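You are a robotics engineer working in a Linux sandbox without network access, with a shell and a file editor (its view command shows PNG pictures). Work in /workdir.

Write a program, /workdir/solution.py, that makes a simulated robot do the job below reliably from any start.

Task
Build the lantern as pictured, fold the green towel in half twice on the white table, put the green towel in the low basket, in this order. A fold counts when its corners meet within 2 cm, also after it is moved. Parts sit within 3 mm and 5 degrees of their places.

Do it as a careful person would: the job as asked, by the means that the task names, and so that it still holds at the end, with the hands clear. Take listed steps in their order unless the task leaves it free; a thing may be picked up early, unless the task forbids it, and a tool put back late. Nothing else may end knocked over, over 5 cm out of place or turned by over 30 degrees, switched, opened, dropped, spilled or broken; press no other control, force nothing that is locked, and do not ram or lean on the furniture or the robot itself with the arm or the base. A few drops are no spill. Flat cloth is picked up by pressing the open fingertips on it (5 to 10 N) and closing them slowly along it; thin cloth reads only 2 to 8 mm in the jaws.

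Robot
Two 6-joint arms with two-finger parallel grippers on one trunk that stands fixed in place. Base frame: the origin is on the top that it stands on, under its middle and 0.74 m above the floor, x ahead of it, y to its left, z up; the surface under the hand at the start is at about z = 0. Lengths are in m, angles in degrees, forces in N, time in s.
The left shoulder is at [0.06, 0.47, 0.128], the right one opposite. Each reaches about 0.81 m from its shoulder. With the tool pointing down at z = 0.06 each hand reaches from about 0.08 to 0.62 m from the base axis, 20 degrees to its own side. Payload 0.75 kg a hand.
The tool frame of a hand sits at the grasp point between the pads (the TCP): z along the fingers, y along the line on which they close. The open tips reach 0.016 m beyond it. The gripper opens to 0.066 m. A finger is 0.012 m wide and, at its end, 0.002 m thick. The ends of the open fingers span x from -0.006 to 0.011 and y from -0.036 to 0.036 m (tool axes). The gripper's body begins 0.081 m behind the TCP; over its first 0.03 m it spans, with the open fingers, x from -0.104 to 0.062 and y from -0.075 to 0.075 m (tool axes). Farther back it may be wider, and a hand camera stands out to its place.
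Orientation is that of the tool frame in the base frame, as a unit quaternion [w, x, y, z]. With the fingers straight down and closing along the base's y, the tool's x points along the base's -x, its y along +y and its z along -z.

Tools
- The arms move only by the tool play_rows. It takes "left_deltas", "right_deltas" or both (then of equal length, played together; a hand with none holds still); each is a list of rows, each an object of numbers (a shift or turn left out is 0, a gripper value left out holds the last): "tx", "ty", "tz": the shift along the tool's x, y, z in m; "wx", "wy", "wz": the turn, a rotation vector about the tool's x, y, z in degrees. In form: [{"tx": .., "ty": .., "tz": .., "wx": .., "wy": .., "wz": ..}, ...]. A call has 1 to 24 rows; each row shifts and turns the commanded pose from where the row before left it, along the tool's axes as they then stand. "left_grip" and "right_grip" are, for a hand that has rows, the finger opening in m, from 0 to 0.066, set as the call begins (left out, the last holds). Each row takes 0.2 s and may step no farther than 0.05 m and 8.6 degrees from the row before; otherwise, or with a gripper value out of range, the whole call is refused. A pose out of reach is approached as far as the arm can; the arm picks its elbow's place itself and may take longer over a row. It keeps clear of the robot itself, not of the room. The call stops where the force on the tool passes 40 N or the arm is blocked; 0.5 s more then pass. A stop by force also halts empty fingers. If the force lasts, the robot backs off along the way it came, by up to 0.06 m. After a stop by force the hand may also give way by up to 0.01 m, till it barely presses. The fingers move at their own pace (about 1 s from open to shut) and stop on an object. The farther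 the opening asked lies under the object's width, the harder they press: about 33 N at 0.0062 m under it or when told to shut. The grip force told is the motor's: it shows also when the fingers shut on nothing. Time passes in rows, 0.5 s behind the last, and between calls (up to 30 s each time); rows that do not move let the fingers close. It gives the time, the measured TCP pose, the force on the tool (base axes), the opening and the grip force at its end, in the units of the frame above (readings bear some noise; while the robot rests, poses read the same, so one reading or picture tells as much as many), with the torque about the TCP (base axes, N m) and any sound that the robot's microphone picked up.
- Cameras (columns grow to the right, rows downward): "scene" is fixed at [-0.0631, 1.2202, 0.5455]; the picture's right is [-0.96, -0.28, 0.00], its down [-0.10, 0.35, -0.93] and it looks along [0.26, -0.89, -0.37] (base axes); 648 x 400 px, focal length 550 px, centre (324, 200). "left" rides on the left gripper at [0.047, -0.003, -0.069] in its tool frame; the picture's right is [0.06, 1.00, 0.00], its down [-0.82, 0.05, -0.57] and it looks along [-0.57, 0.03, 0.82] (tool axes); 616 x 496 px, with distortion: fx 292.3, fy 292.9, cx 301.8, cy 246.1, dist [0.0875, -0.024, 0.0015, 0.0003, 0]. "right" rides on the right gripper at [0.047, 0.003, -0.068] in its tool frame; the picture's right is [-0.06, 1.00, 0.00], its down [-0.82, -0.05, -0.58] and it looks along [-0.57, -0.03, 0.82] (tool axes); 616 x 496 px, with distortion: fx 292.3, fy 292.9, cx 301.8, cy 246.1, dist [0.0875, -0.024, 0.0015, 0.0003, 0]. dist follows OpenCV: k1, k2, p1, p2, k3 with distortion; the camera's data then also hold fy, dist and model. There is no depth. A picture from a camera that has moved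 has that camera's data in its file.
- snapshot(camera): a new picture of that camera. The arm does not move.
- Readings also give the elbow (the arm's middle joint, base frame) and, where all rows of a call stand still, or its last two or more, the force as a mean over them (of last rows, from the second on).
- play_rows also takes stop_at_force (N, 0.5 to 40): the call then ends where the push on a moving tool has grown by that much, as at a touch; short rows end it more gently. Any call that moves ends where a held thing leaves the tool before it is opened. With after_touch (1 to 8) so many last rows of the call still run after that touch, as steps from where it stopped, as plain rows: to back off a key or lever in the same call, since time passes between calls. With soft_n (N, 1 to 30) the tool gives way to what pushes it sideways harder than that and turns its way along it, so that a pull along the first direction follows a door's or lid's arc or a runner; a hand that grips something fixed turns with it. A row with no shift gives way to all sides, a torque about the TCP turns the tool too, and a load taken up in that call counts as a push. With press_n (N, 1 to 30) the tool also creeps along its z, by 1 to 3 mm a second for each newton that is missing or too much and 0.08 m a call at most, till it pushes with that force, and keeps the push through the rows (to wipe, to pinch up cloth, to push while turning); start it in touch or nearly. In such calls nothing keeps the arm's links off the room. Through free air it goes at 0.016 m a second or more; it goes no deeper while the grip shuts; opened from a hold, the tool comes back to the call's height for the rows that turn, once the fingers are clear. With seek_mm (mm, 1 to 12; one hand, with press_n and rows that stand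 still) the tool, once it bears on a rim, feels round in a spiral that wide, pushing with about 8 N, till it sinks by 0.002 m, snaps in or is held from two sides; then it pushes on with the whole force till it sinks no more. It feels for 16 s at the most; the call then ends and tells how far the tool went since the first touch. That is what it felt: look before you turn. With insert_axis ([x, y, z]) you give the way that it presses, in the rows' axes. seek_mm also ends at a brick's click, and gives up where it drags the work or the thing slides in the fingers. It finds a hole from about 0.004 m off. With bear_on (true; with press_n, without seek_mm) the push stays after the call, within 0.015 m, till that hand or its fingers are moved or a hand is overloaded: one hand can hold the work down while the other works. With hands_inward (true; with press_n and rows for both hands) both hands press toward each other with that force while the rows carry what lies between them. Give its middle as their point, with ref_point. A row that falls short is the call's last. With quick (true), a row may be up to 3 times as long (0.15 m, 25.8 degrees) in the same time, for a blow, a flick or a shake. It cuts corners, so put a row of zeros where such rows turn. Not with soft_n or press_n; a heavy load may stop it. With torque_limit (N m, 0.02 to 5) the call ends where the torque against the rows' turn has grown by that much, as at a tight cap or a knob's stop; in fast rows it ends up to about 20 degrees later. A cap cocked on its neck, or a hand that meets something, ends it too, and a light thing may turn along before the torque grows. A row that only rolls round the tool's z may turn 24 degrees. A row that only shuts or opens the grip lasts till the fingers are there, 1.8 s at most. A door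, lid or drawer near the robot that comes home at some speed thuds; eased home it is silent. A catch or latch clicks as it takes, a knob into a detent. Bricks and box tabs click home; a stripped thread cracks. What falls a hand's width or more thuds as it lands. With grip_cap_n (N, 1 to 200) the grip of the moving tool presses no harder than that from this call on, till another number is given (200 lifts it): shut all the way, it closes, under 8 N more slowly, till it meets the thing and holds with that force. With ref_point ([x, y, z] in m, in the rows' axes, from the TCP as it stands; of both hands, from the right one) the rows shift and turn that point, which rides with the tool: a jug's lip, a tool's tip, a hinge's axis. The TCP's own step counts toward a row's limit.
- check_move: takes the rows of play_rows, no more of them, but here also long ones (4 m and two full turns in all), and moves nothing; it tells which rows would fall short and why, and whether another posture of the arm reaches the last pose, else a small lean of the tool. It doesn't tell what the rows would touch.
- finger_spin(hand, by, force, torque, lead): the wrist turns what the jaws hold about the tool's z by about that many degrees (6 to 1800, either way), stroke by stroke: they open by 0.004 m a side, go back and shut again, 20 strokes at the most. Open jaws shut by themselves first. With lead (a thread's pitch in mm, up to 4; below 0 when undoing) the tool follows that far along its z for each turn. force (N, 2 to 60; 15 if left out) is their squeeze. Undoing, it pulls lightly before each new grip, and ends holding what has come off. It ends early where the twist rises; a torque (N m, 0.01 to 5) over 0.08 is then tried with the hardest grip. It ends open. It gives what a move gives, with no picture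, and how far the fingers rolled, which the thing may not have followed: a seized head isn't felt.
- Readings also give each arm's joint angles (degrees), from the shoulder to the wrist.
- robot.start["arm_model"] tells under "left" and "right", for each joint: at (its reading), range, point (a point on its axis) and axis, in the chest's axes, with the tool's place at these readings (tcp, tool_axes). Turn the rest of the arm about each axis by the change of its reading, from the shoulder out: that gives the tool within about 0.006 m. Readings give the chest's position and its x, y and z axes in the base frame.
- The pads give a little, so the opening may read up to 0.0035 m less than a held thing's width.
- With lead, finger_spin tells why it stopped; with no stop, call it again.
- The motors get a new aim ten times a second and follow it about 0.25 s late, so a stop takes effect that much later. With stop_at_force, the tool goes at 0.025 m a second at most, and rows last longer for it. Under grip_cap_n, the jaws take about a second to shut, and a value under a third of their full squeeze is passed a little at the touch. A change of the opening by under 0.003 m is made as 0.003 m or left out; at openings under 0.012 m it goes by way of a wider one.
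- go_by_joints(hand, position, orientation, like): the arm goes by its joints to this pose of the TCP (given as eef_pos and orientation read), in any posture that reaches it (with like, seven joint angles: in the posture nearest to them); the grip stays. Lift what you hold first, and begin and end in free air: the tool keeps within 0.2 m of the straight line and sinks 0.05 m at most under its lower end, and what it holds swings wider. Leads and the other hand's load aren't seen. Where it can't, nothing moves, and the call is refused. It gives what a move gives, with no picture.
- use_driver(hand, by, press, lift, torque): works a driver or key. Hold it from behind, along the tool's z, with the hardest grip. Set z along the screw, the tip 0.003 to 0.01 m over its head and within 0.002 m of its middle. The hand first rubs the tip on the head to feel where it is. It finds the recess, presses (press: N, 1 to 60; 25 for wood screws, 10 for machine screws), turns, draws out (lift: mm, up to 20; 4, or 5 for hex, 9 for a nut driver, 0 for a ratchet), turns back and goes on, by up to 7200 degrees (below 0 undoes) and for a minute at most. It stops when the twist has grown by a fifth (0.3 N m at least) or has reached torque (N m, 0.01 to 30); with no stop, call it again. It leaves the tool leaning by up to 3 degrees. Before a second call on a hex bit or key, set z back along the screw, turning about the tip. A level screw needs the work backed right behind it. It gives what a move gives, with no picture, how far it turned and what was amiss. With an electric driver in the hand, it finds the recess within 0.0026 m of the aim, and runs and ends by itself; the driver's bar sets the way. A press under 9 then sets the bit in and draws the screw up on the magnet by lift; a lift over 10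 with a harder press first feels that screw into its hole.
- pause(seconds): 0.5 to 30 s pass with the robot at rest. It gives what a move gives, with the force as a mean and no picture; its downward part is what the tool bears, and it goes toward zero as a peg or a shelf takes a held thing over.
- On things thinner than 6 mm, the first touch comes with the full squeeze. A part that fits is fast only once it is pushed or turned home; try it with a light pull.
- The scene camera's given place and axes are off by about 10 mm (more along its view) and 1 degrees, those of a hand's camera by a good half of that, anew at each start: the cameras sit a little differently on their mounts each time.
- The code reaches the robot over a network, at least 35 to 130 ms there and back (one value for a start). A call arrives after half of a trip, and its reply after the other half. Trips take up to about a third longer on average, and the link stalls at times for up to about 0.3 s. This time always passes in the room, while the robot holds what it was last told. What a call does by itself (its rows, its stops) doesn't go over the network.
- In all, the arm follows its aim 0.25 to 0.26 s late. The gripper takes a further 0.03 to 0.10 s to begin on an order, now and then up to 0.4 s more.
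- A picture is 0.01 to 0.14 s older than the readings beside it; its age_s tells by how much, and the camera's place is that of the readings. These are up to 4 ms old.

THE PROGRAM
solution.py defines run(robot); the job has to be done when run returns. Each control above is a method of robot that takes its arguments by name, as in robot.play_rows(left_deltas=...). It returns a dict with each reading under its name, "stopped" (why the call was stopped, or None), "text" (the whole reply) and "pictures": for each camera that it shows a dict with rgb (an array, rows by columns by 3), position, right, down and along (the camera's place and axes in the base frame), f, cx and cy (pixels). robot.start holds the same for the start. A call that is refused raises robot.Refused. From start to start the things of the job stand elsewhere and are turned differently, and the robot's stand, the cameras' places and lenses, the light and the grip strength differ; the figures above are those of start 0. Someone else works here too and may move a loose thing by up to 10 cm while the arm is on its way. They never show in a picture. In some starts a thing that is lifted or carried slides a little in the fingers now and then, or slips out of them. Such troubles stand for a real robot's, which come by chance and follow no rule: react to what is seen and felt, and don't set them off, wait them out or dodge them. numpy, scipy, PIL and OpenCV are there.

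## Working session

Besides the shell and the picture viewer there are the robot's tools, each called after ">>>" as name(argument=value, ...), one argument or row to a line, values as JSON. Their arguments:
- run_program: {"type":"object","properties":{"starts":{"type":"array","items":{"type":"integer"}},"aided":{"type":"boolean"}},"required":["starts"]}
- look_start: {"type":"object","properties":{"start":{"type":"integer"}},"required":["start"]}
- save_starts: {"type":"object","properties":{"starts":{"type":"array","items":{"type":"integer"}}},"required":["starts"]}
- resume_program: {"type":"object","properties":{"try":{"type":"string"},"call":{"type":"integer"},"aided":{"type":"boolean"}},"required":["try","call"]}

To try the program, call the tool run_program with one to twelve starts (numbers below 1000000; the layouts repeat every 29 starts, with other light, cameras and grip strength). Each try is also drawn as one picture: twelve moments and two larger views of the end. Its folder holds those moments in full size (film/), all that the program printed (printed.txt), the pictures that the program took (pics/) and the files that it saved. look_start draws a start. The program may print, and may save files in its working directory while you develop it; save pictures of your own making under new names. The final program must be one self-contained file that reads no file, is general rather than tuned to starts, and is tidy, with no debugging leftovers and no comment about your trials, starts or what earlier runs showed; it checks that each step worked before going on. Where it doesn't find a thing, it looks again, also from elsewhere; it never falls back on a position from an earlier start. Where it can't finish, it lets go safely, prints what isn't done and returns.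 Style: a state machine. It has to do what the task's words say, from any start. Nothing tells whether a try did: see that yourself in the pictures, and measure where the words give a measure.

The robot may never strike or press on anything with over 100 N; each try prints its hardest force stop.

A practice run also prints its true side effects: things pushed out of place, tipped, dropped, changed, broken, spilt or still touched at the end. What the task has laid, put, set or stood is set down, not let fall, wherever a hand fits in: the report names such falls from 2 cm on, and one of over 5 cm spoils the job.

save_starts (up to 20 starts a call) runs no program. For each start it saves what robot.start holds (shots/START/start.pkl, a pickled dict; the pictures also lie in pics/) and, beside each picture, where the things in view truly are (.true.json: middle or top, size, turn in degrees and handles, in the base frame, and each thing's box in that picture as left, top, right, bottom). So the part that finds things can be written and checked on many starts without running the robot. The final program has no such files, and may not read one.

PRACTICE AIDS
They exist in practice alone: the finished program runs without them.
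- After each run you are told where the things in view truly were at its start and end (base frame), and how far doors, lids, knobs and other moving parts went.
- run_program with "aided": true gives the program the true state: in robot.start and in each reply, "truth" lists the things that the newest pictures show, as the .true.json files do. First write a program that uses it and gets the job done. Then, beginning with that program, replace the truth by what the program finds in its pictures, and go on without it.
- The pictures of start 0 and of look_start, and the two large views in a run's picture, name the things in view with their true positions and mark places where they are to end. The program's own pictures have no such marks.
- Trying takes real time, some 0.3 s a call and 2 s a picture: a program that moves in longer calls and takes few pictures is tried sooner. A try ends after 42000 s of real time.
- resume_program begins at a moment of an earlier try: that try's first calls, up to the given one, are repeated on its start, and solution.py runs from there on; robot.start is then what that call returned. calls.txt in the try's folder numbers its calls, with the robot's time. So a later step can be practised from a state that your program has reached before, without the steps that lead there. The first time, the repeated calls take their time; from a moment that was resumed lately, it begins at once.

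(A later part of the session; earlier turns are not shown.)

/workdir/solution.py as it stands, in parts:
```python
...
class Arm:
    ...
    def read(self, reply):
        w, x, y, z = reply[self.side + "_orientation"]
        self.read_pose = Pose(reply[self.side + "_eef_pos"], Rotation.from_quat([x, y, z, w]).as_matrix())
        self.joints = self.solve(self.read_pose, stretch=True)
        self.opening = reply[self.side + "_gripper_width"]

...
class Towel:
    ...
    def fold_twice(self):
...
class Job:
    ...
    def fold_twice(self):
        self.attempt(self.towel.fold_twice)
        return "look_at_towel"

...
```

View /workdir/out/m.png

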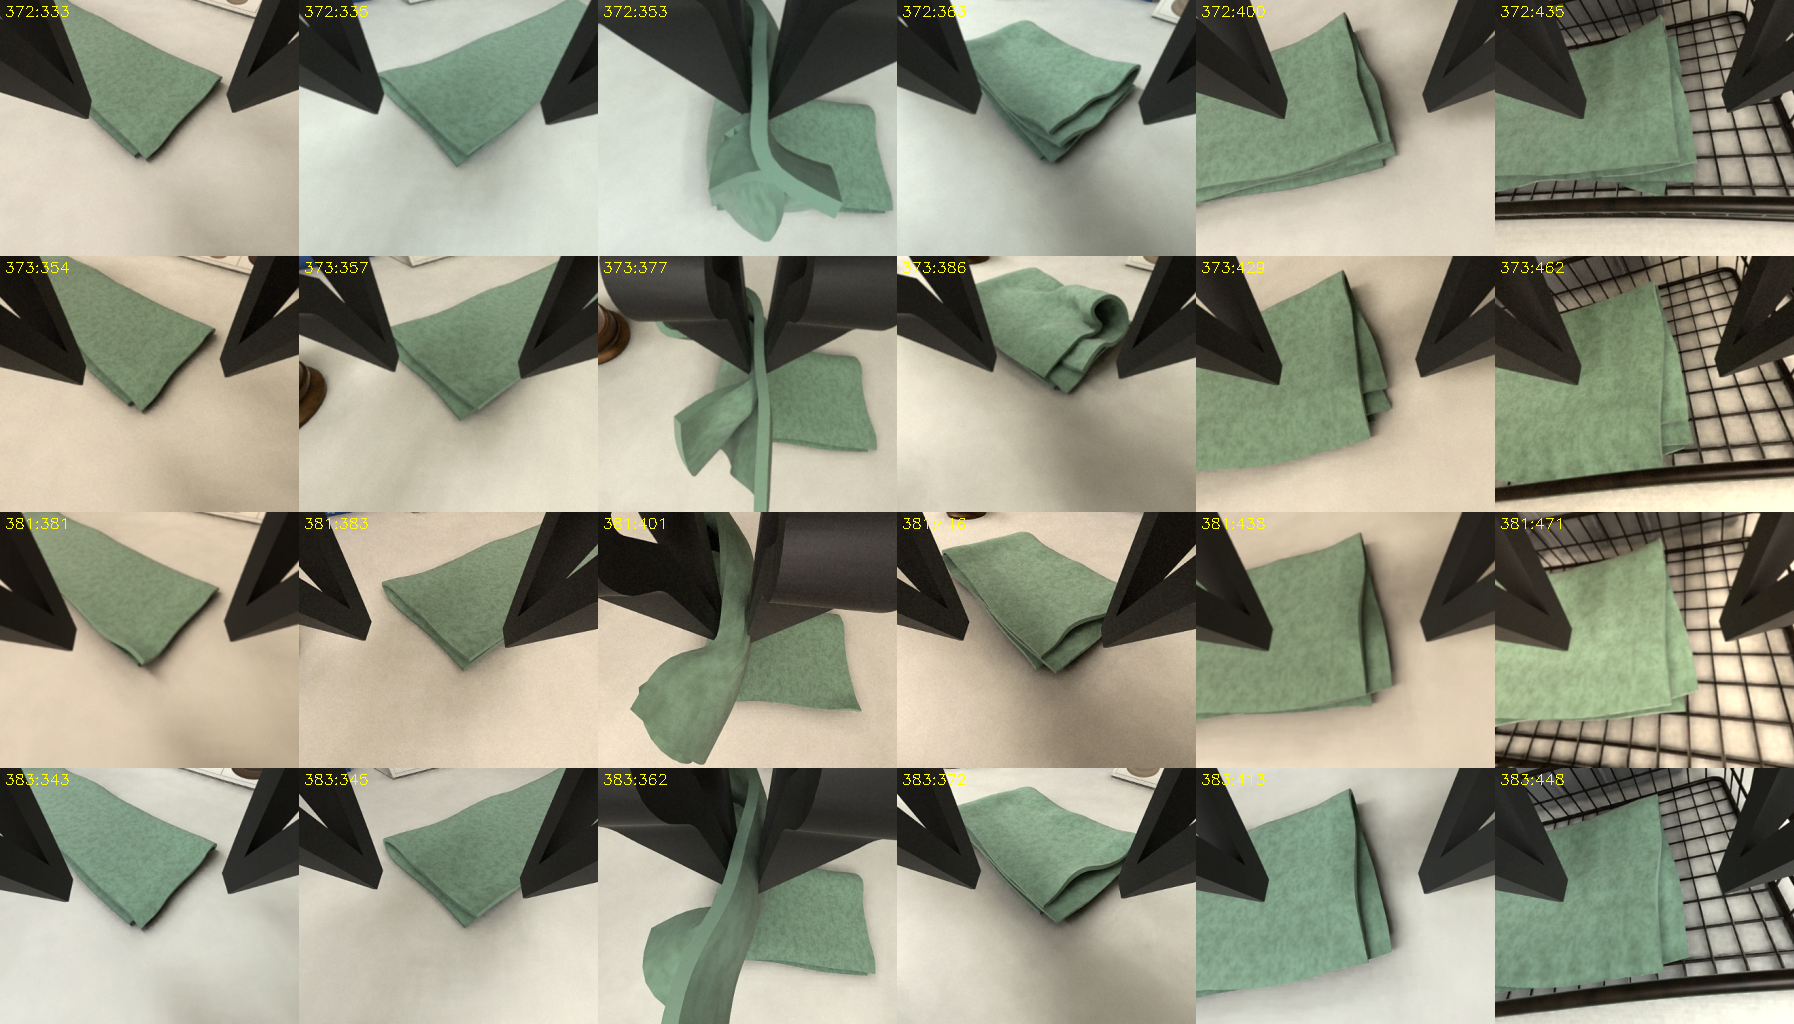

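```bash
cd /workdir && python3 - <<'E'
import glob,re,hashlib
seen={}
for f in sorted(glob.glob('runs/*/solution.py')):
    s=open(f).read(); m=re.findall(r'def fold_twice.*?(?=\n\s*\n\s*def |\nTowel\.|\Z)',s,re.S)
    if not m: continue
    k=tuple(sorted(set(re.findall(r'hands\.(\w+)\(',m[-1])))), 'slice_under' in s
    if seen.get('last')!=k: print(f[5:17],k)
    seen['last']=k
E
ls dev | tr '\n' ' '; cat src/60_cloth.py | sed -n 1,155p
```

```text
064_start107 ((), False)
101_start130 ((), True)
70_orderA.py 90_orderA.py all.sh base0.py bs.py cal1.py cal2.py cal3.py cal4.py cal5.py cal6.py carry.py cloth_lib.py common.py crops.py cy.py cyc.py cyc2.py cyc3.py cyc4.py cyc5.py cyc6.py cyc7.py data.py e1.py e10.py e2.py e3.py e4.py e5.py e6.py e7.py e8.py e9.py exp_band.py exp_cloth1.py exp_cloth2.py exp_cloth3.py exp_cloth4.py exp_cloth5.py exp_cloth6.py exp_cloth7.py exp_cloth8.py exp_fine.py exp_fric.py exp_l1.py exp_step.py exp_tv.py f1.py f2.py f2a.py f2all.py f2stat.py flaps.py flapx.py from031.py gm.py hooks.py hs.py kin0.py left_behind.py lib.py lt.py m.sh meas.py montage.py mosaic.py moved.py n.sh note.py old_60.py old_70.py p_band.py p_drag.py p_hold.py p_ly.py p_s2.py p_s3.py p_sl2.py p_take.py p_tug.py pc.py pm.py pp.sh probe.py r068.py relay.py sc.py sc1.py scs.py show.py side.py st.py t.sh t_basket.py t_cal.py t_cal2.py t_carry.py t_chart.py t_cloth.py t_col.py t_cup.py t_f1.py t_f2.py t_glass.py t_hold.py t_hold2.py t_hold3.py t_hold4.py t_lay.py t_lay2.py t_lean.py t_ledge.py t_ledge2.py t_ledge3.py t_left.py t_left2.py t_ly.py t_p2.py t_parts.py t_pick.py t_reach2.py t_reach3.py t_rims.py t_roll.py t_seq.py t_side.py t_survey.py t_sweep.py t_tea.py t_tea2.py t_tugs.py t_weave.py t_wide.py t_wide2.py t_zoom.py tails.py tb.py td.py tk.py truth.py tt.py tug.py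 tugb.py tw.py unused.py v.py vc.py vis0.py vv.py vz.py x.py x1.py xb.py 

# ---------------------------------------------------------------- finding the towel and the basket

LAYER = 0.005                              # what each layer of the towel adds to its height


def level(layers):
    """Height of the uppermost of so many layers."""
    return layers * LAYER - 0.002


def cloth_from_above(view, chart, z):
    """On a chart: how much each place looks like the towel, its brightness, and where the view shows it."""
    light, valid = view.from_above(chart, z)
    light = light * view.white / view.white[1] / view.arm.tint + 0.002
    green = np.log(light[..., 1] / light[..., 0]) + 0.5 * np.log(light[..., 1] / light[..., 2])
    return np.float32(np.clip((green - 0.15) / 0.25, 0, 1)), np.float32(np.log(light[..., 1] + 0.01)), np.float32(valid)


def slid(image, cells):
    """The image as it is so many cells farther on."""
    return cv2.warpAffine(image, np.float32([[1, 0, -cells[1]], [0, 1, -cells[0]]]), image.shape[::-1])


def line_mean(image, along, start, end):
    """The mean of an image along a line from each of its cells."""
    half = int(max(abs(start), abs(end))) + 1
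    kernel = np.zeros((2 * half + 1, 2 * half + 1), np.float32)
    np.add.at(kernel, tuple(np.int32(np.round(half + np.outer(along[:2], np.linspace(start, end, 200))))), 1 / 200)
    return cv2.filter2D(image, -1, kernel, borderType=cv2.BORDER_CONSTANT)


class Corner:
    """A corner of the cloth, with the heading from its tip into the cloth."""

    def __init__(self, tip, inward):
        self.tip, self.inward = np.array(tip, float), inward

    def inset(self, depth):
        return self.tip + direction(self.inward) * depth


def find_corner(view, guess, slack, uppermost=True):
    """The corner near a guess: that of the uppermost layer, whose edges cast thin shadows, or that of the outline."""
    step, side_length = MM, 0.06
    chart = Chart(guess.tip - slack - side_length - 0.02, guess.tip + slack + side_length + 0.02, step)
    green, bright, valid = cloth_from_above(view, chart, guess.tip[2])
    scores, headings = [], []
    for side in (1, -1):
        angles, rays = guess.inward + side * 45 + np.arange(-24, 25, 3), []
        for angle in angles:
            along, out = direction(angle), direction(angle + side * 90) * MM / step
            greens, brights = (line_mean(image, along, -0.004 / step, 0.004 / step) for image in (green, bright))
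            inside, outside = slid(greens, -2.5 * out), slid(greens, 2.5 * out)
            edge = inside - outside
            if uppermost:
                shadow = slid(brights, 2 * out)
                depth = np.minimum(slid(brights, -2 * out), slid(brights, 11 * out) + 0.02) - shadow
                edge = 0.6 * edge + inside * outside * depth / (np.abs(depth) + 0.08)
            shown = np.float32(slid(valid, -6 * out) + slid(valid, 11 * out) > 1.99)
            total, count = (line_mean(np.float32(image), along, 0.003 / step, side_length / step) for image in (edge * shown, shown))
            rays.append(total / (count + 0.15) * 1.15 - 0.003 * abs(angle - angles.mean()))
        scores.append(np.max(rays, axis=0))
        headings.append(angles[np.argmax(rays, axis=0)])
    away = np.linalg.norm(chart.points(guess.tip[2]) - guess.tip, axis=2) / slack
    merit = np.where((away < 1) & (valid > 0), scores[0] + scores[1] + 0.5 * np.minimum(*scores) - 0.15 * away, -1)
    cell = np.unravel_index(merit.argmax(), merit.shape)
    score = min(scores[0][cell], scores[1][cell])
    note("corner", chart.place(cell) / MM, headings[0][cell], headings[1][cell], "%.2f %.2f" % (scores[0][cell], scores[1][cell]))
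    if merit[cell] < 0 or score < 0.38:
        return None
    return Corner(at_height(chart.place(cell), guess.tip[2]), (headings[0][cell] + headings[1][cell]) / 2)


def ledge_width(view, frame, side, z):
    """How far the uppermost layer ends short of the outline on one side of a corner, by the innermost shadow of an edge."""
    chart = Chart(frame.p - 0.09, frame.p + 0.09, MM)
    green, bright, _ = cloth_from_above(view, chart, z)
    inward, beside, shadows = np.arange(-0.008, 0.045, MM), np.arange(0.012, 0.06, MM), []
    for skew in range(-12, 13, 3):
        lines = frame.outward(direction(0) * inward[:, None, None] + direction(skew + 90 * side) * beside[:, None])
        greens, brights = (chart.lookup(image, lines).mean(1) for image in (green, bright))
        shadows.append((brights[5:] - brights[1:-4]) * (greens[:-5] > 0.8))
    shadow = np.max(shadows, axis=0)
    edges = [i for i in np.flatnonzero(shadow > max(0.2, 0.55 * shadow.max())) if shadow[i] == shadow[max(i - 4, 0):i + 5].max()]
    return inward[3 + edges[-1]] if edges else 0.0


class Spread:
    """The towel's outline in some views, and the four-sided figure that it fills or would fill if it lay open."""

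    def __init__(self, views, z):
        self.chart = chart = Chart((0.0, -0.62), (0.72, 0.62), 0.002)
        seen, green = np.zeros((2, *chart.shape))
        for view in views:
            cloth, _, valid = cloth_from_above(view, chart, z)
            weight = valid * (view.camera.p[2] / np.sum((chart.points() - view.camera.p) ** 2, axis=2)) ** 2
            seen, green = seen + weight, green + weight * cloth
        mask = cv2.morphologyEx(np.uint8(green > 0.5 * seen), cv2.MORPH_OPEN, disc(2))
        _, labels, stats, _ = cv2.connectedComponentsWithStats(mask)
        areas = np.r_[0, stats[1:, cv2.CC_STAT_AREA]] * chart.step ** 2
        self.mask, self.area, self.z = np.uint8(labels == areas.argmax()), areas.max(), z
        cells = max(cv2.findContours(self.mask, cv2.RETR_EXTERNAL, cv2.CHAIN_APPROX_NONE)[0], key=len)[:, 0, ::-1]
        self.rim = chart.place(cells)
        self.unseen = self.rim[cv2.erode(np.uint8(seen > 0), disc(3))[tuple(cells.T)] == 0]

    def measure(self):
        """Finds the corners, the middle, the heading of the sides that run away from the robot, and the size."""
        self.corners = self.four_sides(self.z)
        for corner in self.corners:
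            outermost = self.rim[(self.rim @ direction(corner.inward)[:2]).argmin()]
            if self.flap(corner) is None and length(outermost - corner.tip[:2]) < 0.035:
                corner.tip = at_height(outermost, self.z) - direction(corner.inward) * 0.003
        a, b, c, d = (at_height(corner.tip, 0) for corner in self.corners)
        self.middle, self.turn = (a + b + c + d) / 4, heading(b + c - a - d + np.cross(c + d - a - b, UP))
        self.depth, self.width = length(b + c - a - d) / 2, length(c + d - a - b) / 2
        return self

    def leading_spot(self, way, margin):
        """The place on the towel that lies foremost when it slides this way, a margin inside its rim."""
        inside = cv2.distanceTransform(self.mask, cv2.DIST_L2, 5) * self.chart.step
        spots = self.middle + unit(way) * np.arange(0, 0.3, 0.005)[:, None]
        return spots[np.flatnonzero(np.r_[True, self.chart.lookup(inside, spots)[1:] >= margin]).max()]

    def four_sides(self, z):
        """The corners in turn: near right, far right, far left, near left."""
        tangents = np.roll(self.rim, -6, 0) - np.roll(self.rim, 6, 0)
        facing = np.degrees(np.arctan2(tangents[:, 1], tangents[:, 0])) - 90
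        turn = max(range(-44, 46), key=lambda t: np.exp(-(((facing - t + 45) % 90 - 45) / 8) ** 2).sum() * (1 - abs(t) / 200))
        sides = []
        for nominal in turn + np.array([180, 270, 0, 90]):
            lines = []
            for angle in nominal + np.arange(-18, 19):
                normal = direction(angle)[:2]
                offsets = self.rim[np.abs(wrapped(facing - angle)) < 25] @ normal
                support = (np.abs(offsets - offsets[:, None]) < 0.003).sum(1)
                lines += [(support.max(), angle, offsets[support == support.max()].mean())] if len(offsets) else []
            if not lines:
                raise Trouble("the towel's outline has no four sides")
            sides.append(max(lines)[1:])
        return [Corner(at_height(np.linalg.solve([direction(a)[:2], direction(b)[:2]], [s, t]), z), a + wrapped(b - a) / 2 + 180)
                for (a, s), (b, t) in zip(sides, sides[1:] + sides[:1])]

    def flap(self, corner):
        """Where a corner should lie that has been turned over onto the towel; None if it lies out flat."""
        nearest = self.rim[np.linalg.norm(self.rim - corner.tip[:2], axis=1).argmin()]
        if length(nearest - corner.tip[:2]) < 0.025:
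            return None
        crease = self.rim[np.linalg.norm(self.rim - nearest, axis=1) < 0.7 * length(nearest - corner.tip[:2])]
        normal = at_height(np.linalg.svd(crease - crease.mean(0), full_matrices=False)[2][1], 0)
        depth = (at_height(crease.mean(0), 0) - corner.tip) @ normal
        tip = corner.tip + normal * 2 * depth
        return Corner(at_height(tip, level(2)), 2 * heading(normal) + 180 - corner.inward)
```

```bash
cd /workdir && ls && wc -l src/* && cat src/70_towel.py
```

```text
bak_src_18
bak_src_19
bak_src_20
bak_src_21
bak_src_22
dev
final.sh
final_154.py
final_165.py
final_166.py
final_167.py
final_178.py
final_187.py
mk.sh
out
pics
runs
shots
solution.py
src
start0
   114 src/10_geometry.py
   159 src/20_camera.py
   250 src/30_arm.py
   313 src/40_parts.py
   495 src/50_lantern.py
   201 src/60_cloth.py
   580 src/70_towel.py
   187 src/90_job.py
  2299 total


# ---------------------------------------------------------------- handling the towel

LOOKOUTS = [(0.35, 0.1, 0.0), (0.35, -0.2, 0.0), (0.35, -0.45, 0.0), (0.35, 0.35, 0.0)]
# How far the towel may lie from its place, by the number of folds: ahead or back, to the left, to the right, turned.
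LEEWAY = [(0.015, 0.015, 0.015, 8), (0.045, 0.025, 0.018, 12), (0.07, 0.14, 0.021, 25)]
LANDING = -0.02                            # how far to the right the left hand can lay an edge down while it leans back
INSET = 0.018                              # how far from its tip the fingers take a corner
CORNER_OPENING = 0.064
# How far the hands aim beyond their goals and beside them. The inner layers of the second fold come out longer
# than the outer ones; the first fold is laid aside by half of that, so that both pairs of corners share it.
FIRST_AIM, SECOND_AIM = {"left": (0.019, 0.01), "right": (0.032, 0.015)}, {"left": (0.0225, -0.001)}
# The way of the lower fingertip in under the folded towel: the share of the depth, and how far beside the hold.
SLICE, SLICE_LEAN = [(-0.33, 0.105), (0.22, 0.055), (0.61, 0.022), (0.83, -0.008), (1.0, 0.006)], 42
# The way of the fingertips as they lay it in the basket: along it, share of the way across, height, lean, rows.
# The hand leans as the towel lands just as it did when it took it, so that the upper half keeps its length.
LAY = [(0.06, 0.25, 0.315, 30, 6), (0.135, 0.25, 0.222, 42, 7), (0.1, 0.3, 0.183, 42, 4), (0.028, 0.5, 0.107, 42, 6),
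       (-0.03, 0.6, 0.055, 30, 5), (-0.065, 0.6, 0.038, 30, 4)]
OPEN_END, OPEN_SIDE = -1, 1                # the edges that meet at the corners of the folded towel
LEDGE = {OPEN_END: 0.0135, OPEN_SIDE: 0.0075}              # how far its uppermost layer may end short of the others there
TUG_ASIDE = {OPEN_END: -0.022, OPEN_SIDE: 0.028}
TUG_LEAN, TUG_STROKE = 15, 0.014
EMPTY = 0.001                              # fingers that shut farther than this hold no cloth
HOLDING = {1: 0.002, 2: 0.004, 4: 0.0085}  # and farther than this, not all of so many layers
HANGING = 0.008                            # the same for four layers once they hang in them


def within_reach(arm, tips, R):
    """The hand with its fingertips at a point, leaning away from the shoulder as far as that takes."""
    for lean in range(0, 61):
        pose = tips_at(tips, turned(direction(arm.bearing(tips) - 90) * lean) @ R)
        joints = arm.joints_for(pose)
        if joints is not None and joints[2] > 36:
            return pose
    raise Trouble(f"the {arm.side} hand cannot reach {tips.round(3)}")


def at_ease(arm, *poses):
    """Whether the arm reaches these poses with some way left in every joint."""
    joints = [arm.joints_for(pose, margin=4) for pose in poses]
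    return all(q is not None and q[2] > 36 for q in joints)


def track(arm, stops):
    """Rows that take the fingertips through these (point, axes, number of rows)."""
    last, path = Pose(arm.target.outward(TIPS), arm.target.R), []
    for point, R, count in stops:
        goal = Pose(point, within_reach(arm, point, R).R)
        between = [last.toward(goal, (i + 1) / count) for i in range(count)]
        path += [arm.needs(within_reach(arm, pose.p, pose.R)) for pose in between]
        last = goal
    return path


def rise_angle(layers, opening):
    """The lean at which one fingertip stands on the table and the other on so many layers."""
    return np.degrees(np.arcsin(min(0.5, (0.0035, 0.0055)[layers - 1] / max(opening, MM))))


def edge_at(rim, across):
    """How far inward the towel begins at a place beside a corner."""
    inward = rim[(np.abs(rim[:, 1] - across) < 0.008) & (np.abs(rim[:, 0]) < 0.02), 0]
    return inward.mean() - 0.001 if len(inward) else 0.0


class Pinch:
    """A hand's hold on an edge of the towel: the outer finger comes from beside it, the inner one from above."""

    def __init__(self, arm, inward, facing, aside=0.0, depth=0.04, opening=0.055):
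        self.arm, self.inward, self.opening = arm, inward, opening
        self.along, self.across = direction(inward), direction(inward + 90)
        self.facing = facing               # where the camera looks, from the inward heading
        self.aside = aside                 # how far the hold is from the corner, along `across`
        self.depth = depth                 # and how far from the edge
        self.nod = 0.0

    def axes(self, lean, nod=0.0):
        """The hand with its fingertips leaning inward, and by `nod` the way that the camera looks."""
        return turned(-self.across * lean) @ hand_axes(self.inward + self.facing, nod)

    def pose(self, tips, lean):
        return tips_at(tips, self.axes(lean, self.nod))

    def gape(self, opening, lean):
        """From between the fingertips to the tip of the inner finger."""
        jaws = self.axes(lean, self.nod)[:, 1]
        return jaws * np.sign(jaws @ self.along) * opening / 2


class Hands:
    """What the two hands can do with cloth: look at it, slide it, take it, carry it and let it go."""

    def __init__(self, rig, lantern):
        self.rig, self.left, self.right = rig, rig.left, rig.right
        self.lantern, self.basket = lantern, None
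        self.paths, self.summit = {}, 0    # the carry under way, and the row from which it goes on rather than back

    def other(self, arm):
        return self.right if arm is self.left else self.left

    def nearer_arm(self, point):
        return self.left if point[1] > 0 else self.right

    def room(self, arm, pose, opening=OPEN):
        """How far the hand in this pose stays from the other hand, the lantern, the trunk, the basket and the table's back."""
        points, others = pose.outward(hand_hull(opening)), self.other(arm).target.outward(hand_hull(0.0))
        posts = np.array([(*self.lantern[:2], FOOT.radius, SEAT[CROWN] + CROWN.height), (0, 0, 0.05, 0.5)])
        return min(np.linalg.norm(points[:, None] - others, axis=2).min() - 0.025, clearance(points, posts),
                   self.basket.clearance(points) - 0.004, (0.545 + 0.3 * points[:, 2] - points[:, 0]).min())

    def reach(self, arm, pose):
        """Goes to a pose over the lantern and the basket, or just over the towel if it is near."""
        arm.travel(pose, 0.07 if length((arm.target.p - pose.p)[:2]) < 0.08 else 0.15, OPEN)

    def park(self, arm):
        bearing = -35 if arm is self.left else 35
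        pose = Pose(at_height(arm.shoulder + direction(bearing) * 0.2, 0.22), hand_axes(bearing))
        if length(arm.target.p - pose.p) > 0.02:
            arm.travel(pose, 0.15, OPEN)

    def camera_over(self, arm, spot, yaw, height, lean=0):
        """The hand with its camera at this height and the spot in the part of the picture that the fingers leave free."""
        for lean in range(lean, 50, 2):
            R = hand_axes(yaw, lean)
            eye = at_height(spot, height) - direction(yaw) * height * np.tan(np.radians(lean + 14))
            pose = Pose(eye - R @ arm.mount.p, R)
            if arm.reaches(pose) and arm.needs(pose)[2] > 34:
                return pose
        raise Trouble(f"the {arm.side} hand cannot look at {spot.round(3)}")

    def look_at(self, spot):
        arm = self.nearer_arm(spot)
        self.park(self.other(arm))
        arm.travel(self.camera_over(arm, spot, arm.bearing(spot), 0.32), 0.15, OPEN)
        return arm.look()

    def inspect(self, arm, corner):
        """A close view of a corner of the towel."""
        ways = []
        for aside in (0, -20, 20, -40, 40, -60, 60):
            for lean in (14, 6):
                try:
                    pose = self.camera_over(arm, corner.tip, corner.inward + aside, 0.165, lean)
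                except Trouble:
                    continue
                ways += [pose] if self.room(arm, pose) > 0.015 else []
        self.reach(arm, ways[0] if ways else self.camera_over(arm, corner.tip, arm.bearing(corner.tip), 0.2))
        return arm.look()

    def settle(self, arm, point, R, opening=None):
        """Brings the fingertips to rest at a point in free air, from above."""
        for attempt in range(5):
            arm.play(arm.ease_down(tips_at(point, R), 0.005), opening)
            if length(arm.tips - point) < 0.0012:
                break

    def touch(self, arm, point, R, opening=None, deepest=0.016):
        """Lowers the fingertips till they bear on something at this point or not far below it; gives their height."""
        lag = 0.002 * max(1.0, length((point - arm.shoulder)[:2]) / 0.39) ** 2     # less than this is the joints' friction
        self.settle(arm, point + UP * 0.013, R, opening)
        for height in point[2] + np.arange(0.003, -deepest, -0.0015):
            arm.move(tips_at(at_height(point, height), R), step=0.003, free=False)
            if arm.tips[2] > height + lag:
                return arm.tips[2]
        raise Trouble("the fingers find nothing to rest on")

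    def slide(self, grip, goal, turn, layers):
        """Slides and turns the towel by pressing the open fingertips on it."""
        def poses(yaw, lean, z):
            return [tips_at(at_height(grip + (goal - grip) * share, z), hand_axes(yaw + turn * share, lean))
                    for share in np.linspace(0, 1, 7)]

        ways = [(lean + abs(wrapped(yaw + turn / 2 - arm.bearing(grip))) / 10, arm, yaw, lean)
                for arm in (self.left, self.right) for yaw in heading(goal - grip) + np.array([0, 180]) for lean in range(0, 46, 3)
                if at_ease(arm, *poses(yaw, lean, 0.0), *poses(yaw, lean, 0.06))]
        if not ways:
            raise Trouble("the towel is out of reach")
        _, arm, yaw, lean = min(ways, key=lambda way: way[0])
        self.park(self.other(arm))
        self.reach(arm, poses(yaw, lean, 0.06)[0])
        height = self.touch(arm, at_height(grip, layers * LAYER), hand_axes(yaw, lean)) - 0.0035
        arm.move(*poses(yaw, lean, height), step=0.008, free=False)
        note("slid", arm.side, lean, grip / MM, (goal - grip) / MM, turn, (arm.tips - goal) / MM, arm.force)
        arm.move(arm.target.shifted(UP * 0.05), step=0.01)

    def way_to(self, arm, corner):
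        """The hand's axes for a corner: the fingers close across it, and lean only along it."""
        ways = []
        for half_turn in (0, 180):
            for skew in range(-15, 16, 5):
                for lean in range(-21, 46, 3):
                    poses = [tips_at(corner.inset(INSET) + UP * z, hand_axes(corner.inward + half_turn + skew, lean)) for z in (0, 0.05)]
                    if at_ease(arm, *poses):
                        room = min(0.02, *(self.room(arm, pose, CORNER_OPENING) for pose in poses))
                        awkward = abs(lean) * (2 if lean < 0 else 1) + 1.5 * abs(skew) + half_turn / 10 + abs(arm.needs(poses[0])[5]) / 10
                        ways += [(awkward - 2 * room / MM, poses[0].R)] if room > 0 else []
        if not ways:
            raise Trouble("a corner of the towel is out of reach")
        return min(ways, key=lambda way: way[0])[1]

    def take(self, arm, corner, below=0):
        """Takes a corner from above: one that lies within the towel, or one with so many layers right under it."""
        for attempt in range(2):
            R = self.way_to(arm, corner)
            self.reach(arm, tips_at(corner.inset(INSET) + UP * 0.05, R))
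            guess, corner = corner, find_corner(arm.look(), corner, 0.04)
            if corner is None:
                raise Trouble("a corner of the towel is not where it was")
            if length(corner.tip - guess.tip) < 0.025 and abs(wrapped(corner.inward - guess.inward)) < 15:
                break
        place, beside = corner.inset(INSET), at_height(corner.inset(-0.025), 0)
        under = self.touch(arm, beside if below else at_height(place, LAYER), R, CORNER_OPENING) + below * LAYER
        self.settle(arm, at_height(place, under + 0.02), R)
        for height in under + np.arange(0.0055, -0.003, -0.0014):      # the fingers shut just clear of the cloth below
            path = arm.line(tips_at(at_height(place, height), R), step=0.002)
            arm.play([None] * 3 * (arm.opening < 0.02) + path, CORNER_OPENING, free=False)
            arm.hold_still(2, grip=CORNER_OPENING - 0.008)             # the arm sinks a little as soon as they move
            at = arm.tips - at_height(place, under)
            arm.hold_still(5, grip=0)
            note("take", arm.side, "touch", under / MM, "shut", at / MM, (arm.tips[2] - under) / MM, "lean", 180 - Pose(R=R).tilt(), "w", arm.opening / MM)
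            if arm.opening > HOLDING[1]:
                return corner
        raise Trouble("the fingers have missed the towel")

    def sight_edge(self, pinch, corner, layers, stations):
        """Looks closely at the edge beside a corner, with a nod that suits these (inward, across, lean) of the fingertips.
        Gives a frame at the corner, with x inward, and the towel's rim in it."""
        arm, height = pinch.arm, level((layers + 1) // 2)
        frame = Pose(at_height(corner.tip, 0), about_z(pinch.inward))

        def poses(nod):
            lookout = frame.outward(np.array([0.01, np.clip(pinch.aside, -0.02, 0.02), 0])) - pinch.axes(0, max(nod, 0))[:, 2] * 0.08
            places = [(lookout, 4 * layers)] + [(frame.outward(np.array([x, y, 0])), tilt) for x, y, tilt in stations]
            return [tips_at(place, pinch.axes(tilt, nod)) for place, tilt in places]

        for attempt in range(2):
            nods = [nod for nod in range(-30, 31, 3) if at_ease(arm, *poses(nod))]
            if not nods:
                raise Trouble("an edge of the towel is out of reach")
            pinch.nod = min(nods, key=abs)
            self.reach(arm, poses(pinch.nod)[0])
            view = arm.look()
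            guess, corner = corner, find_corner(view, Corner(at_height(corner.tip, height), corner.inward), 0.035, uppermost=False)
            if corner is None:
                raise Trouble("a corner of the towel is not where it was")
            frame = Pose(at_height(corner.tip, 0), frame.R)
            if length((corner.tip - guess.tip)[:2]) < 0.025:
                break
        return frame, frame.inward(np.pad(Spread([view], height).rim, ((0, 0), (0, 1))))

    def straddle(self, pinch, corner, layers):
        """Sets the open fingers astride the edge beside a corner and presses them down."""
        arm, lean = pinch.arm, rise_angle(layers, pinch.opening)
        scooping = [(pinch.depth, pinch.aside, rise_angle(layers, 0))] if layers > 1 else []
        frame, rim = self.sight_edge(pinch, corner, layers, [(0.01, pinch.aside, lean)] + scooping)
< truncated lines 288-373 >
...__(self, rig, lantern):
        self.hands, self.left, self.right = Hands(rig, lantern), rig.left, rig.right
        self.rig = rig
        self.spread = None                 # the towel as last seen
        self.size = None                   # of the open towel
        self.folds = 0
        self.goals = {}                    # the corners on which each hand has laid its own
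        self.tops = {}                     # and its own, as they were seen to lie there
        self.overhang = 0.0                # how far other layers stand out beyond the lowest
        self.open_corner = None            # where all four corners lie, when it is folded twice
        self.ledges = {}                   # how far the uppermost layer has been seen to end short at each edge
        self.pinch = None                  # the hold by which the folded towel is carried

    def find_basket(self):
        hands, views = self.hands, []
        for spot in sorted(np.array(LOOKOUTS), key=lambda spot: spot[1]):
            views.append(hands.look_at(spot))
            basket = find_basket(views, spot, 3)
            if basket:
                views += [hands.look_at(basket.middle + direction(basket.turn) * end) for end in (-0.12, 0.06)]
                basket = find_basket(views, basket.middle, 4, basket.turn + np.arange(-9, 9.1, 1))
            if basket:
                hands.basket = basket
                return
        raise Trouble("the basket is not in sight")

    def look_over(self):
        """Looks till the towel's whole outline has been seen, and tells from its size how often it is folded."""
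        views, spots = [], ([self.spread.middle] if self.spread else []) + list(np.array(LOOKOUTS))
        while spots and len(views) < 10:
            views.append(self.hands.look_at(spots.pop(0)))
            spread = Spread(views, level(min(self.folds + 1, 2)))
            if spread.area > 0.01 and len(spread.unseen) < 8:
                self.spread = spread.measure()
                self.size = self.size or spread.depth * spread.width
                self.folds = int(np.clip(round(np.log2(self.size / (spread.depth * spread.width))), 0, 2))
                self.open_corner = Corner(spread.corners[0].tip, spread.turn + 45)
                note("spread", self.folds, spread.area * 1e4, spread.middle[:2] / MM, spread.turn, *[c.tip[:2] / MM for c in spread.corners])
                return spread
            if spread.area > 0.01:
                crowd = (np.linalg.norm(spread.unseen[:, None] - spread.unseen, axis=2) < 0.1).sum(1)
                spots.insert(0, at_height(spread.unseen[crowd.argmax()], 0))
        raise Trouble("the towel is not wholly in sight")

    def flaps(self):
        """The corners that lie turned over on the open towel, each with the place where it belongs."""
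        flaps = [(self.spread.flap(corner), corner.tip) for corner in self.spread.corners]
        return [(flap, place) for flap, place in flaps if flap]

    def turn_back(self, corners, below=0):
        """Each hand takes a corner and lays it out flat at its place."""
        stops = {}
        for arm, (corner, place) in corners.items():
            start = self.hands.take(arm, corner, below).tip
            way, half, R = unit(at_height(place - start, 0)), length(place - start) / 2, arm.target.R
            stops[arm] = [(at_height(start + way * (half - 0.015), max(half - 0.025, 0.035)), R, 6 + 3 * below),
                          (at_height(place - way * min(0.065, 0.8 * half), 0.035), turned(np.cross(UP, way) * 15) @ R, 7 + 3 * below)]
        self.hands.carry(stops, 1)
        self.hands.release(*stops)

    def open_flap(self):
        corner, place = self.flaps()[-1]
        arm = self.hands.nearer_arm(0.7 * corner.tip + 0.3 * place)
        self.hands.park(self.hands.other(arm))
        self.turn_back({arm: (corner, place)})

    def open_fold(self):
        spread = self.spread
        back = direction(spread.turn) * 2 * spread.depth if self.folds == 1 else direction(spread.turn + 90) * 2 * spread.width
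        self.turn_back({arm: (top, top.tip + back + unit(back) * 0.04) for arm, top in self.tops.items()}, self.folds)

    def place(self):
        """Where the towel's middle should lie for the next step: in reach, and clear of the basket and the lantern."""
        basket, half = self.hands.basket, self.spread.width / 2
        rim = basket.frame.outward(np.array([[-1, 1, 0], [1, 1, 0]]) * [basket.LENGTH / 2, basket.WIDTH / 2, 0])[:, 1].max()
        right_end = max(min((-0.16, -0.16, -0.11)[self.folds], self.hands.lantern[1] - 0.11 - 2 * half), rim + 0.155)
        return np.array([(0.325, 0.275, 0.275)[self.folds], right_end + half, 0.0])

    def out_of_place(self):
        off = (self.place() - self.spread.middle)[:2]
        along, leftward, rightward, turn = LEEWAY[self.folds]
        return abs(off[0]) > along or not -leftward < off[1] < rightward or abs(self.spread.turn) > turn

    def slide(self):
        place, middle, turn = self.place(), self.spread.middle, -self.spread.turn
        way = place - middle
        if length(way) < 0.03 and abs(turn) > 5:                   # it is turned by drawing one end aside
            way = direction(self.spread.turn + 90) * np.sign(way[1])
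        grip = middle if self.folds == 2 else self.spread.leading_spot(way, 0.038)
        self.hands.slide(grip, place + about_z(turn) @ (grip - middle), turn, 2 ** self.folds)
        self.spread.middle = place

    def fold(self, pinches, goals, span, aim, lean):
        """Lifts the pinched edge upright, sights the goals of its corners again and lays it down on them."""
        hands, layers = self.hands, 2 ** self.folds
        arms, rows = [pinch.arm for pinch in pinches], int(span / 0.035)
        note("shut", *[arm.opening / MM for arm in arms]); tr(self, '')
        if any(arm.opening < HOLDING[layers] for arm in arms):
            raise Trouble("the fingers have missed the towel")
        self.goals = dict(zip(arms, goals))

        def stop(pinch, height, lean, rows, back=0.0, nod=0.0):
            """The fingertips with so much of the cloth hanging from them, the rest lying where it belongs."""
            height, (beyond, beside) = min(height, span / 2 - pinch.depth), aim[pinch.arm.side]
            place = (at_height(self.goals[pinch.arm].tip, height + 0.002 + 0.006 * layers) + pinch.across * (pinch.aside + beside)
                     + pinch.along * (beyond - pinch.depth - height - back))
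            return place, pinch.axes(lean, nod), rows

        def lift(pinch):
            """The way up. For the second fold it draws the rest of the towel along to where its goal is to lie."""
            start = at_height(pinch.arm.tips, 0.025) + pinch.along * 0.015, pinch.arm.target.R, 3
            if self.folds == 0:
                return [start, stop(pinch, span, 12, rows, 0.01)]
            taut, R, _ = stop(pinch, span, 12, rows, 0.112)
            return [start, (taut + pinch.across * 0.02, R, rows), stop(pinch, span, 12, 4, 0.01, -12)]

        hands.carry({pinch.arm: lift(pinch) for pinch in pinches}, 3, free=True)
        for pinch in pinches:
            expected = self.goals[pinch.arm]
            self.goals[pinch.arm] = find_corner(pinch.arm.look(), expected, 0.04 + 0.02 * self.folds, uppermost=False) or expected
            note("goal", pinch.arm.side, (self.goals[pinch.arm].tip - expected.tip)[:2] / MM)
        hands.carry({pinch.arm: [stop(pinch, span, 10, 2), stop(pinch, 0.05, -0.6 * lean, rows),
                                 stop(pinch, 0.015 + 0.005 * layers, -lean, 5)] for pinch in pinches}, 0)
        hands.release(*arms, opening=0.03, away=pinches[0].along * 0.04 + UP * 0.035)

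    def fold_once(self):
        near_right, far_right, far_left, near_left = self.spread.corners
        inward, arms = self.spread.turn + 180, (self.right, self.left)
        pinches = [Pinch(self.right, inward, -90, -0.018, opening=0.045), Pinch(self.left, inward, 90, 0.018, opening=0.045)]
        for pinch, corner in zip(pinches, (far_right, far_left)):
            self.hands.straddle(pinch, corner, 1)
        self.rig.play({arm: [None] * 5 for arm in arms}, dict.fromkeys(arms, 0), free=False)
        for pinch in pinches:              # any other hold than on a plain pleat leaves less of the edge beyond the jaws
            pinch.depth -= np.interp(pinch.arm.opening, (0.003, 0.004, 0.008), (0.005, 0.0, 0.004))
        goals = [Corner(goal.tip - direction(inward) * 0.015, goal.inward) for goal in (near_right, near_left)]
        self.fold(pinches, goals, self.spread.depth, FIRST_AIM, 35)

    def fold_twice(self):
        near_right, _, _, near_left = self.spread.corners
        pinch = Pinch(self.left, self.spread.turn - 90, 90, 0.05, 0.043, 0.049)
        self.hands.park(self.right)
        self.hands.straddle(pinch, near_left, 2)
        self.hands.scoop(pinch)
        goal = Corner(near_right.tip - pinch.along * np.clip(LANDING - near_right.tip[1], 0, 0.17), near_right.inward)
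        self.fold([pinch], [goal], self.spread.width, SECOND_AIM, 28)

    def misfit(self):
        """How far the uppermost corners lie from those below; one that doesn't show is taken to lie where it was sighted."""
        near_right, _, _, near_left = self.spread.corners
        corners = {self.right: near_right, self.left: near_left} if self.folds == 1 else {self.left: near_right}
        self.hands.park(self.right)
        gaps, self.tops = [], {}
        for arm, corner in corners.items():
            highest, lowest = (Corner(at_height(corner.tip, level(layers)), corner.inward) for layers in (2 * self.folds, 1))
            view = self.hands.inspect(arm, highest)
            fallen_short = self.folds == 1 and find_corner(view, Corner(highest.inset(0.1), corner.inward), 0.07)
            top, outline = fallen_short or find_corner(view, highest, 0.035), find_corner(view, lowest, 0.035, uppermost=False)
            if top is None or outline is None:
                raise Trouble("a corner of the fold is not to be seen")
            self.tops[arm] = top
            gaps += [length((top.tip - lower.tip)[:2]) for lower in (outline, self.goals.get(arm, outline))]
            self.overhang = (self.goals.get(arm, outline).tip - outline.tip) @ direction(self.spread.turn + 90)
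            note("misfit", arm.side, (top.tip - outline.tip)[:2] / MM, (top.tip - self.goals.get(arm, outline).tip)[:2] / MM)
        self.goals = {}
        return max(gaps)

    def even_up(self, edge, floor):
        """Draws the uppermost layer farther out if it ends short of the others, as long as that helps; tells whether it did."""
        pinch = Pinch(self.right, self.open_corner.inward - 45 * edge, 90 * edge, TUG_ASIDE[edge], opening=0.032)
        self.hands.park(self.left)
        frame, rim = self.hands.sight_edge(pinch, self.open_corner, 4, [(0.02, pinch.aside, TUG_LEAN)])
        self.spread.middle = self.spread.middle + at_height(frame.p - self.open_corner.tip, 0)
        self.open_corner.tip = frame.p
        ledge = ledge_width(self.right.look(), frame, edge, floor + level(4))
        note("ledge", ledge / MM)
        self.ledges.setdefault(edge, []).append(ledge)
        in_vain = np.sum(np.diff(self.ledges[edge]) > -0.0015)
        if ledge < LEDGE[edge] or in_vain > (1 if ledge > 0.018 else 0):
            return False
        inward = edge_at(rim, pinch.aside) + max(0.005, ledge - 0.02) + 0.006 * in_vain
        self.hands.tug(pinch, frame.outward(np.array([inward, pinch.aside, floor + 0.011])))
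        return True

    def pick_up(self):
        """Takes all four layers by their open end, beside the corners, and lifts them till they hang free."""
        hands, arm, corner, self.ledges = self.hands, self.right, self.open_corner, {}
        self.pinch = pinch = Pinch(arm, self.spread.turn + 90, -90, -0.032, np.clip(0.04 + self.overhang, 0.038, 0.05))
        hands.slice_under(pinch, corner)
        note("shut", arm.opening / MM); tr(self, '')
        if arm.opening < HOLDING[4]:
            raise Trouble("the fingers have not caught all layers")
        start = arm.tips

        def lift(*stops, free=True):
            hands.carry({arm: [(at_height(start, z) + pinch.along * inward, pinch.axes(lean, pinch.nod), rows)
                               for inward, z, lean, rows in stops]}, len(stops), free)

        lift((0.025, 0.075, 30, 5), (0.068, 0.13, 24, 5))
        strip = corner.tip + pinch.along * 0.043 - pinch.across * 0.05
        green, _, valid = cloth_from_above(arm.look(), Chart(strip - (0.03, 0.012, 0), strip + (0.03, 0.012, 0), 0.002), level(1))
        note("left behind", (green * valid).sum() / valid.sum() * 100, valid.mean() * 100)
        if (green * valid).sum() > 0.65 * valid.sum() or arm.opening < HANGING:
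            lift((0.035, 0.075, 30, 5), (0.0, start[2] + 0.003, SLICE_LEAN, 5), free=False)
            self.overhang = max(self.overhang, 0.0) + 0.005
            raise Trouble("the lowest layer is not in the hold")
        lift((0.075, 0.22, 12, 4), (0.075, 0.33, 12, 4))

    def lay_in(self):
        """Sights the basket again, lets the towel's lower end down at its far end and draws the rest toward the near end."""
        hands, arm = self.hands, self.right
        centred = self.spread.depth / 2 + self.pinch.aside

        def over_basket(x, y, z, lean, rows):
            point, axes = hands.basket.frame.outward(np.array([x, y, z])), Pinch(arm, hands.basket.turn, -90).axes
            lean = next((less for less in range(lean, 0, -3) if at_ease(arm, tips_at(point, axes(less)))), 12)
            return point, axes(lean), rows

        views = []
        for x, y, rows in ((0.0, 0.13, 16), (0.08, 0.06, 4), (-0.08, 0.06, 5)):
            hands.carry({arm: [over_basket(x, y, 0.33, 12, rows)]}, 0, free=True)
            views.append(arm.look())
            seen = find_basket(views, hands.basket.middle, 4, hands.basket.turn + np.arange(-30, 31, 1.5))
            if seen and length(seen.middle - hands.basket.middle) < 0.015:
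                break
        else:
            hands.basket = seen or hands.basket
        stops = [over_basket(x, centred * share, z, lean, rows) for x, share, z, lean, rows in LAY]
        note("lean", *[180 - Pose(R=R).tilt() for _, R, _ in stops])
        hands.carry({arm: stops}, 0); tr(self, '')
        hands.release(arm, away=-arm.target.R[:, 2] * 0.07)

    def lies_in_basket(self):
        basket = self.hands.basket
        spread = Spread([self.hands.look_at(basket.middle + direction(basket.turn) * end) for end in (-0.1, 0.04)], 0.025)
        note("inside", spread.area * 1e4, basket.overstep(np.pad(spread.rim, ((0, 0), (0, 1)))) / MM)
        if spread.area < 0.02 or basket.overstep(np.pad(spread.rim, ((0, 0), (0, 1)))) > 0.008:
            return False
        self.open_corner = Corner(spread.measure().corners[3].tip, spread.turn - 45)
        return True
```

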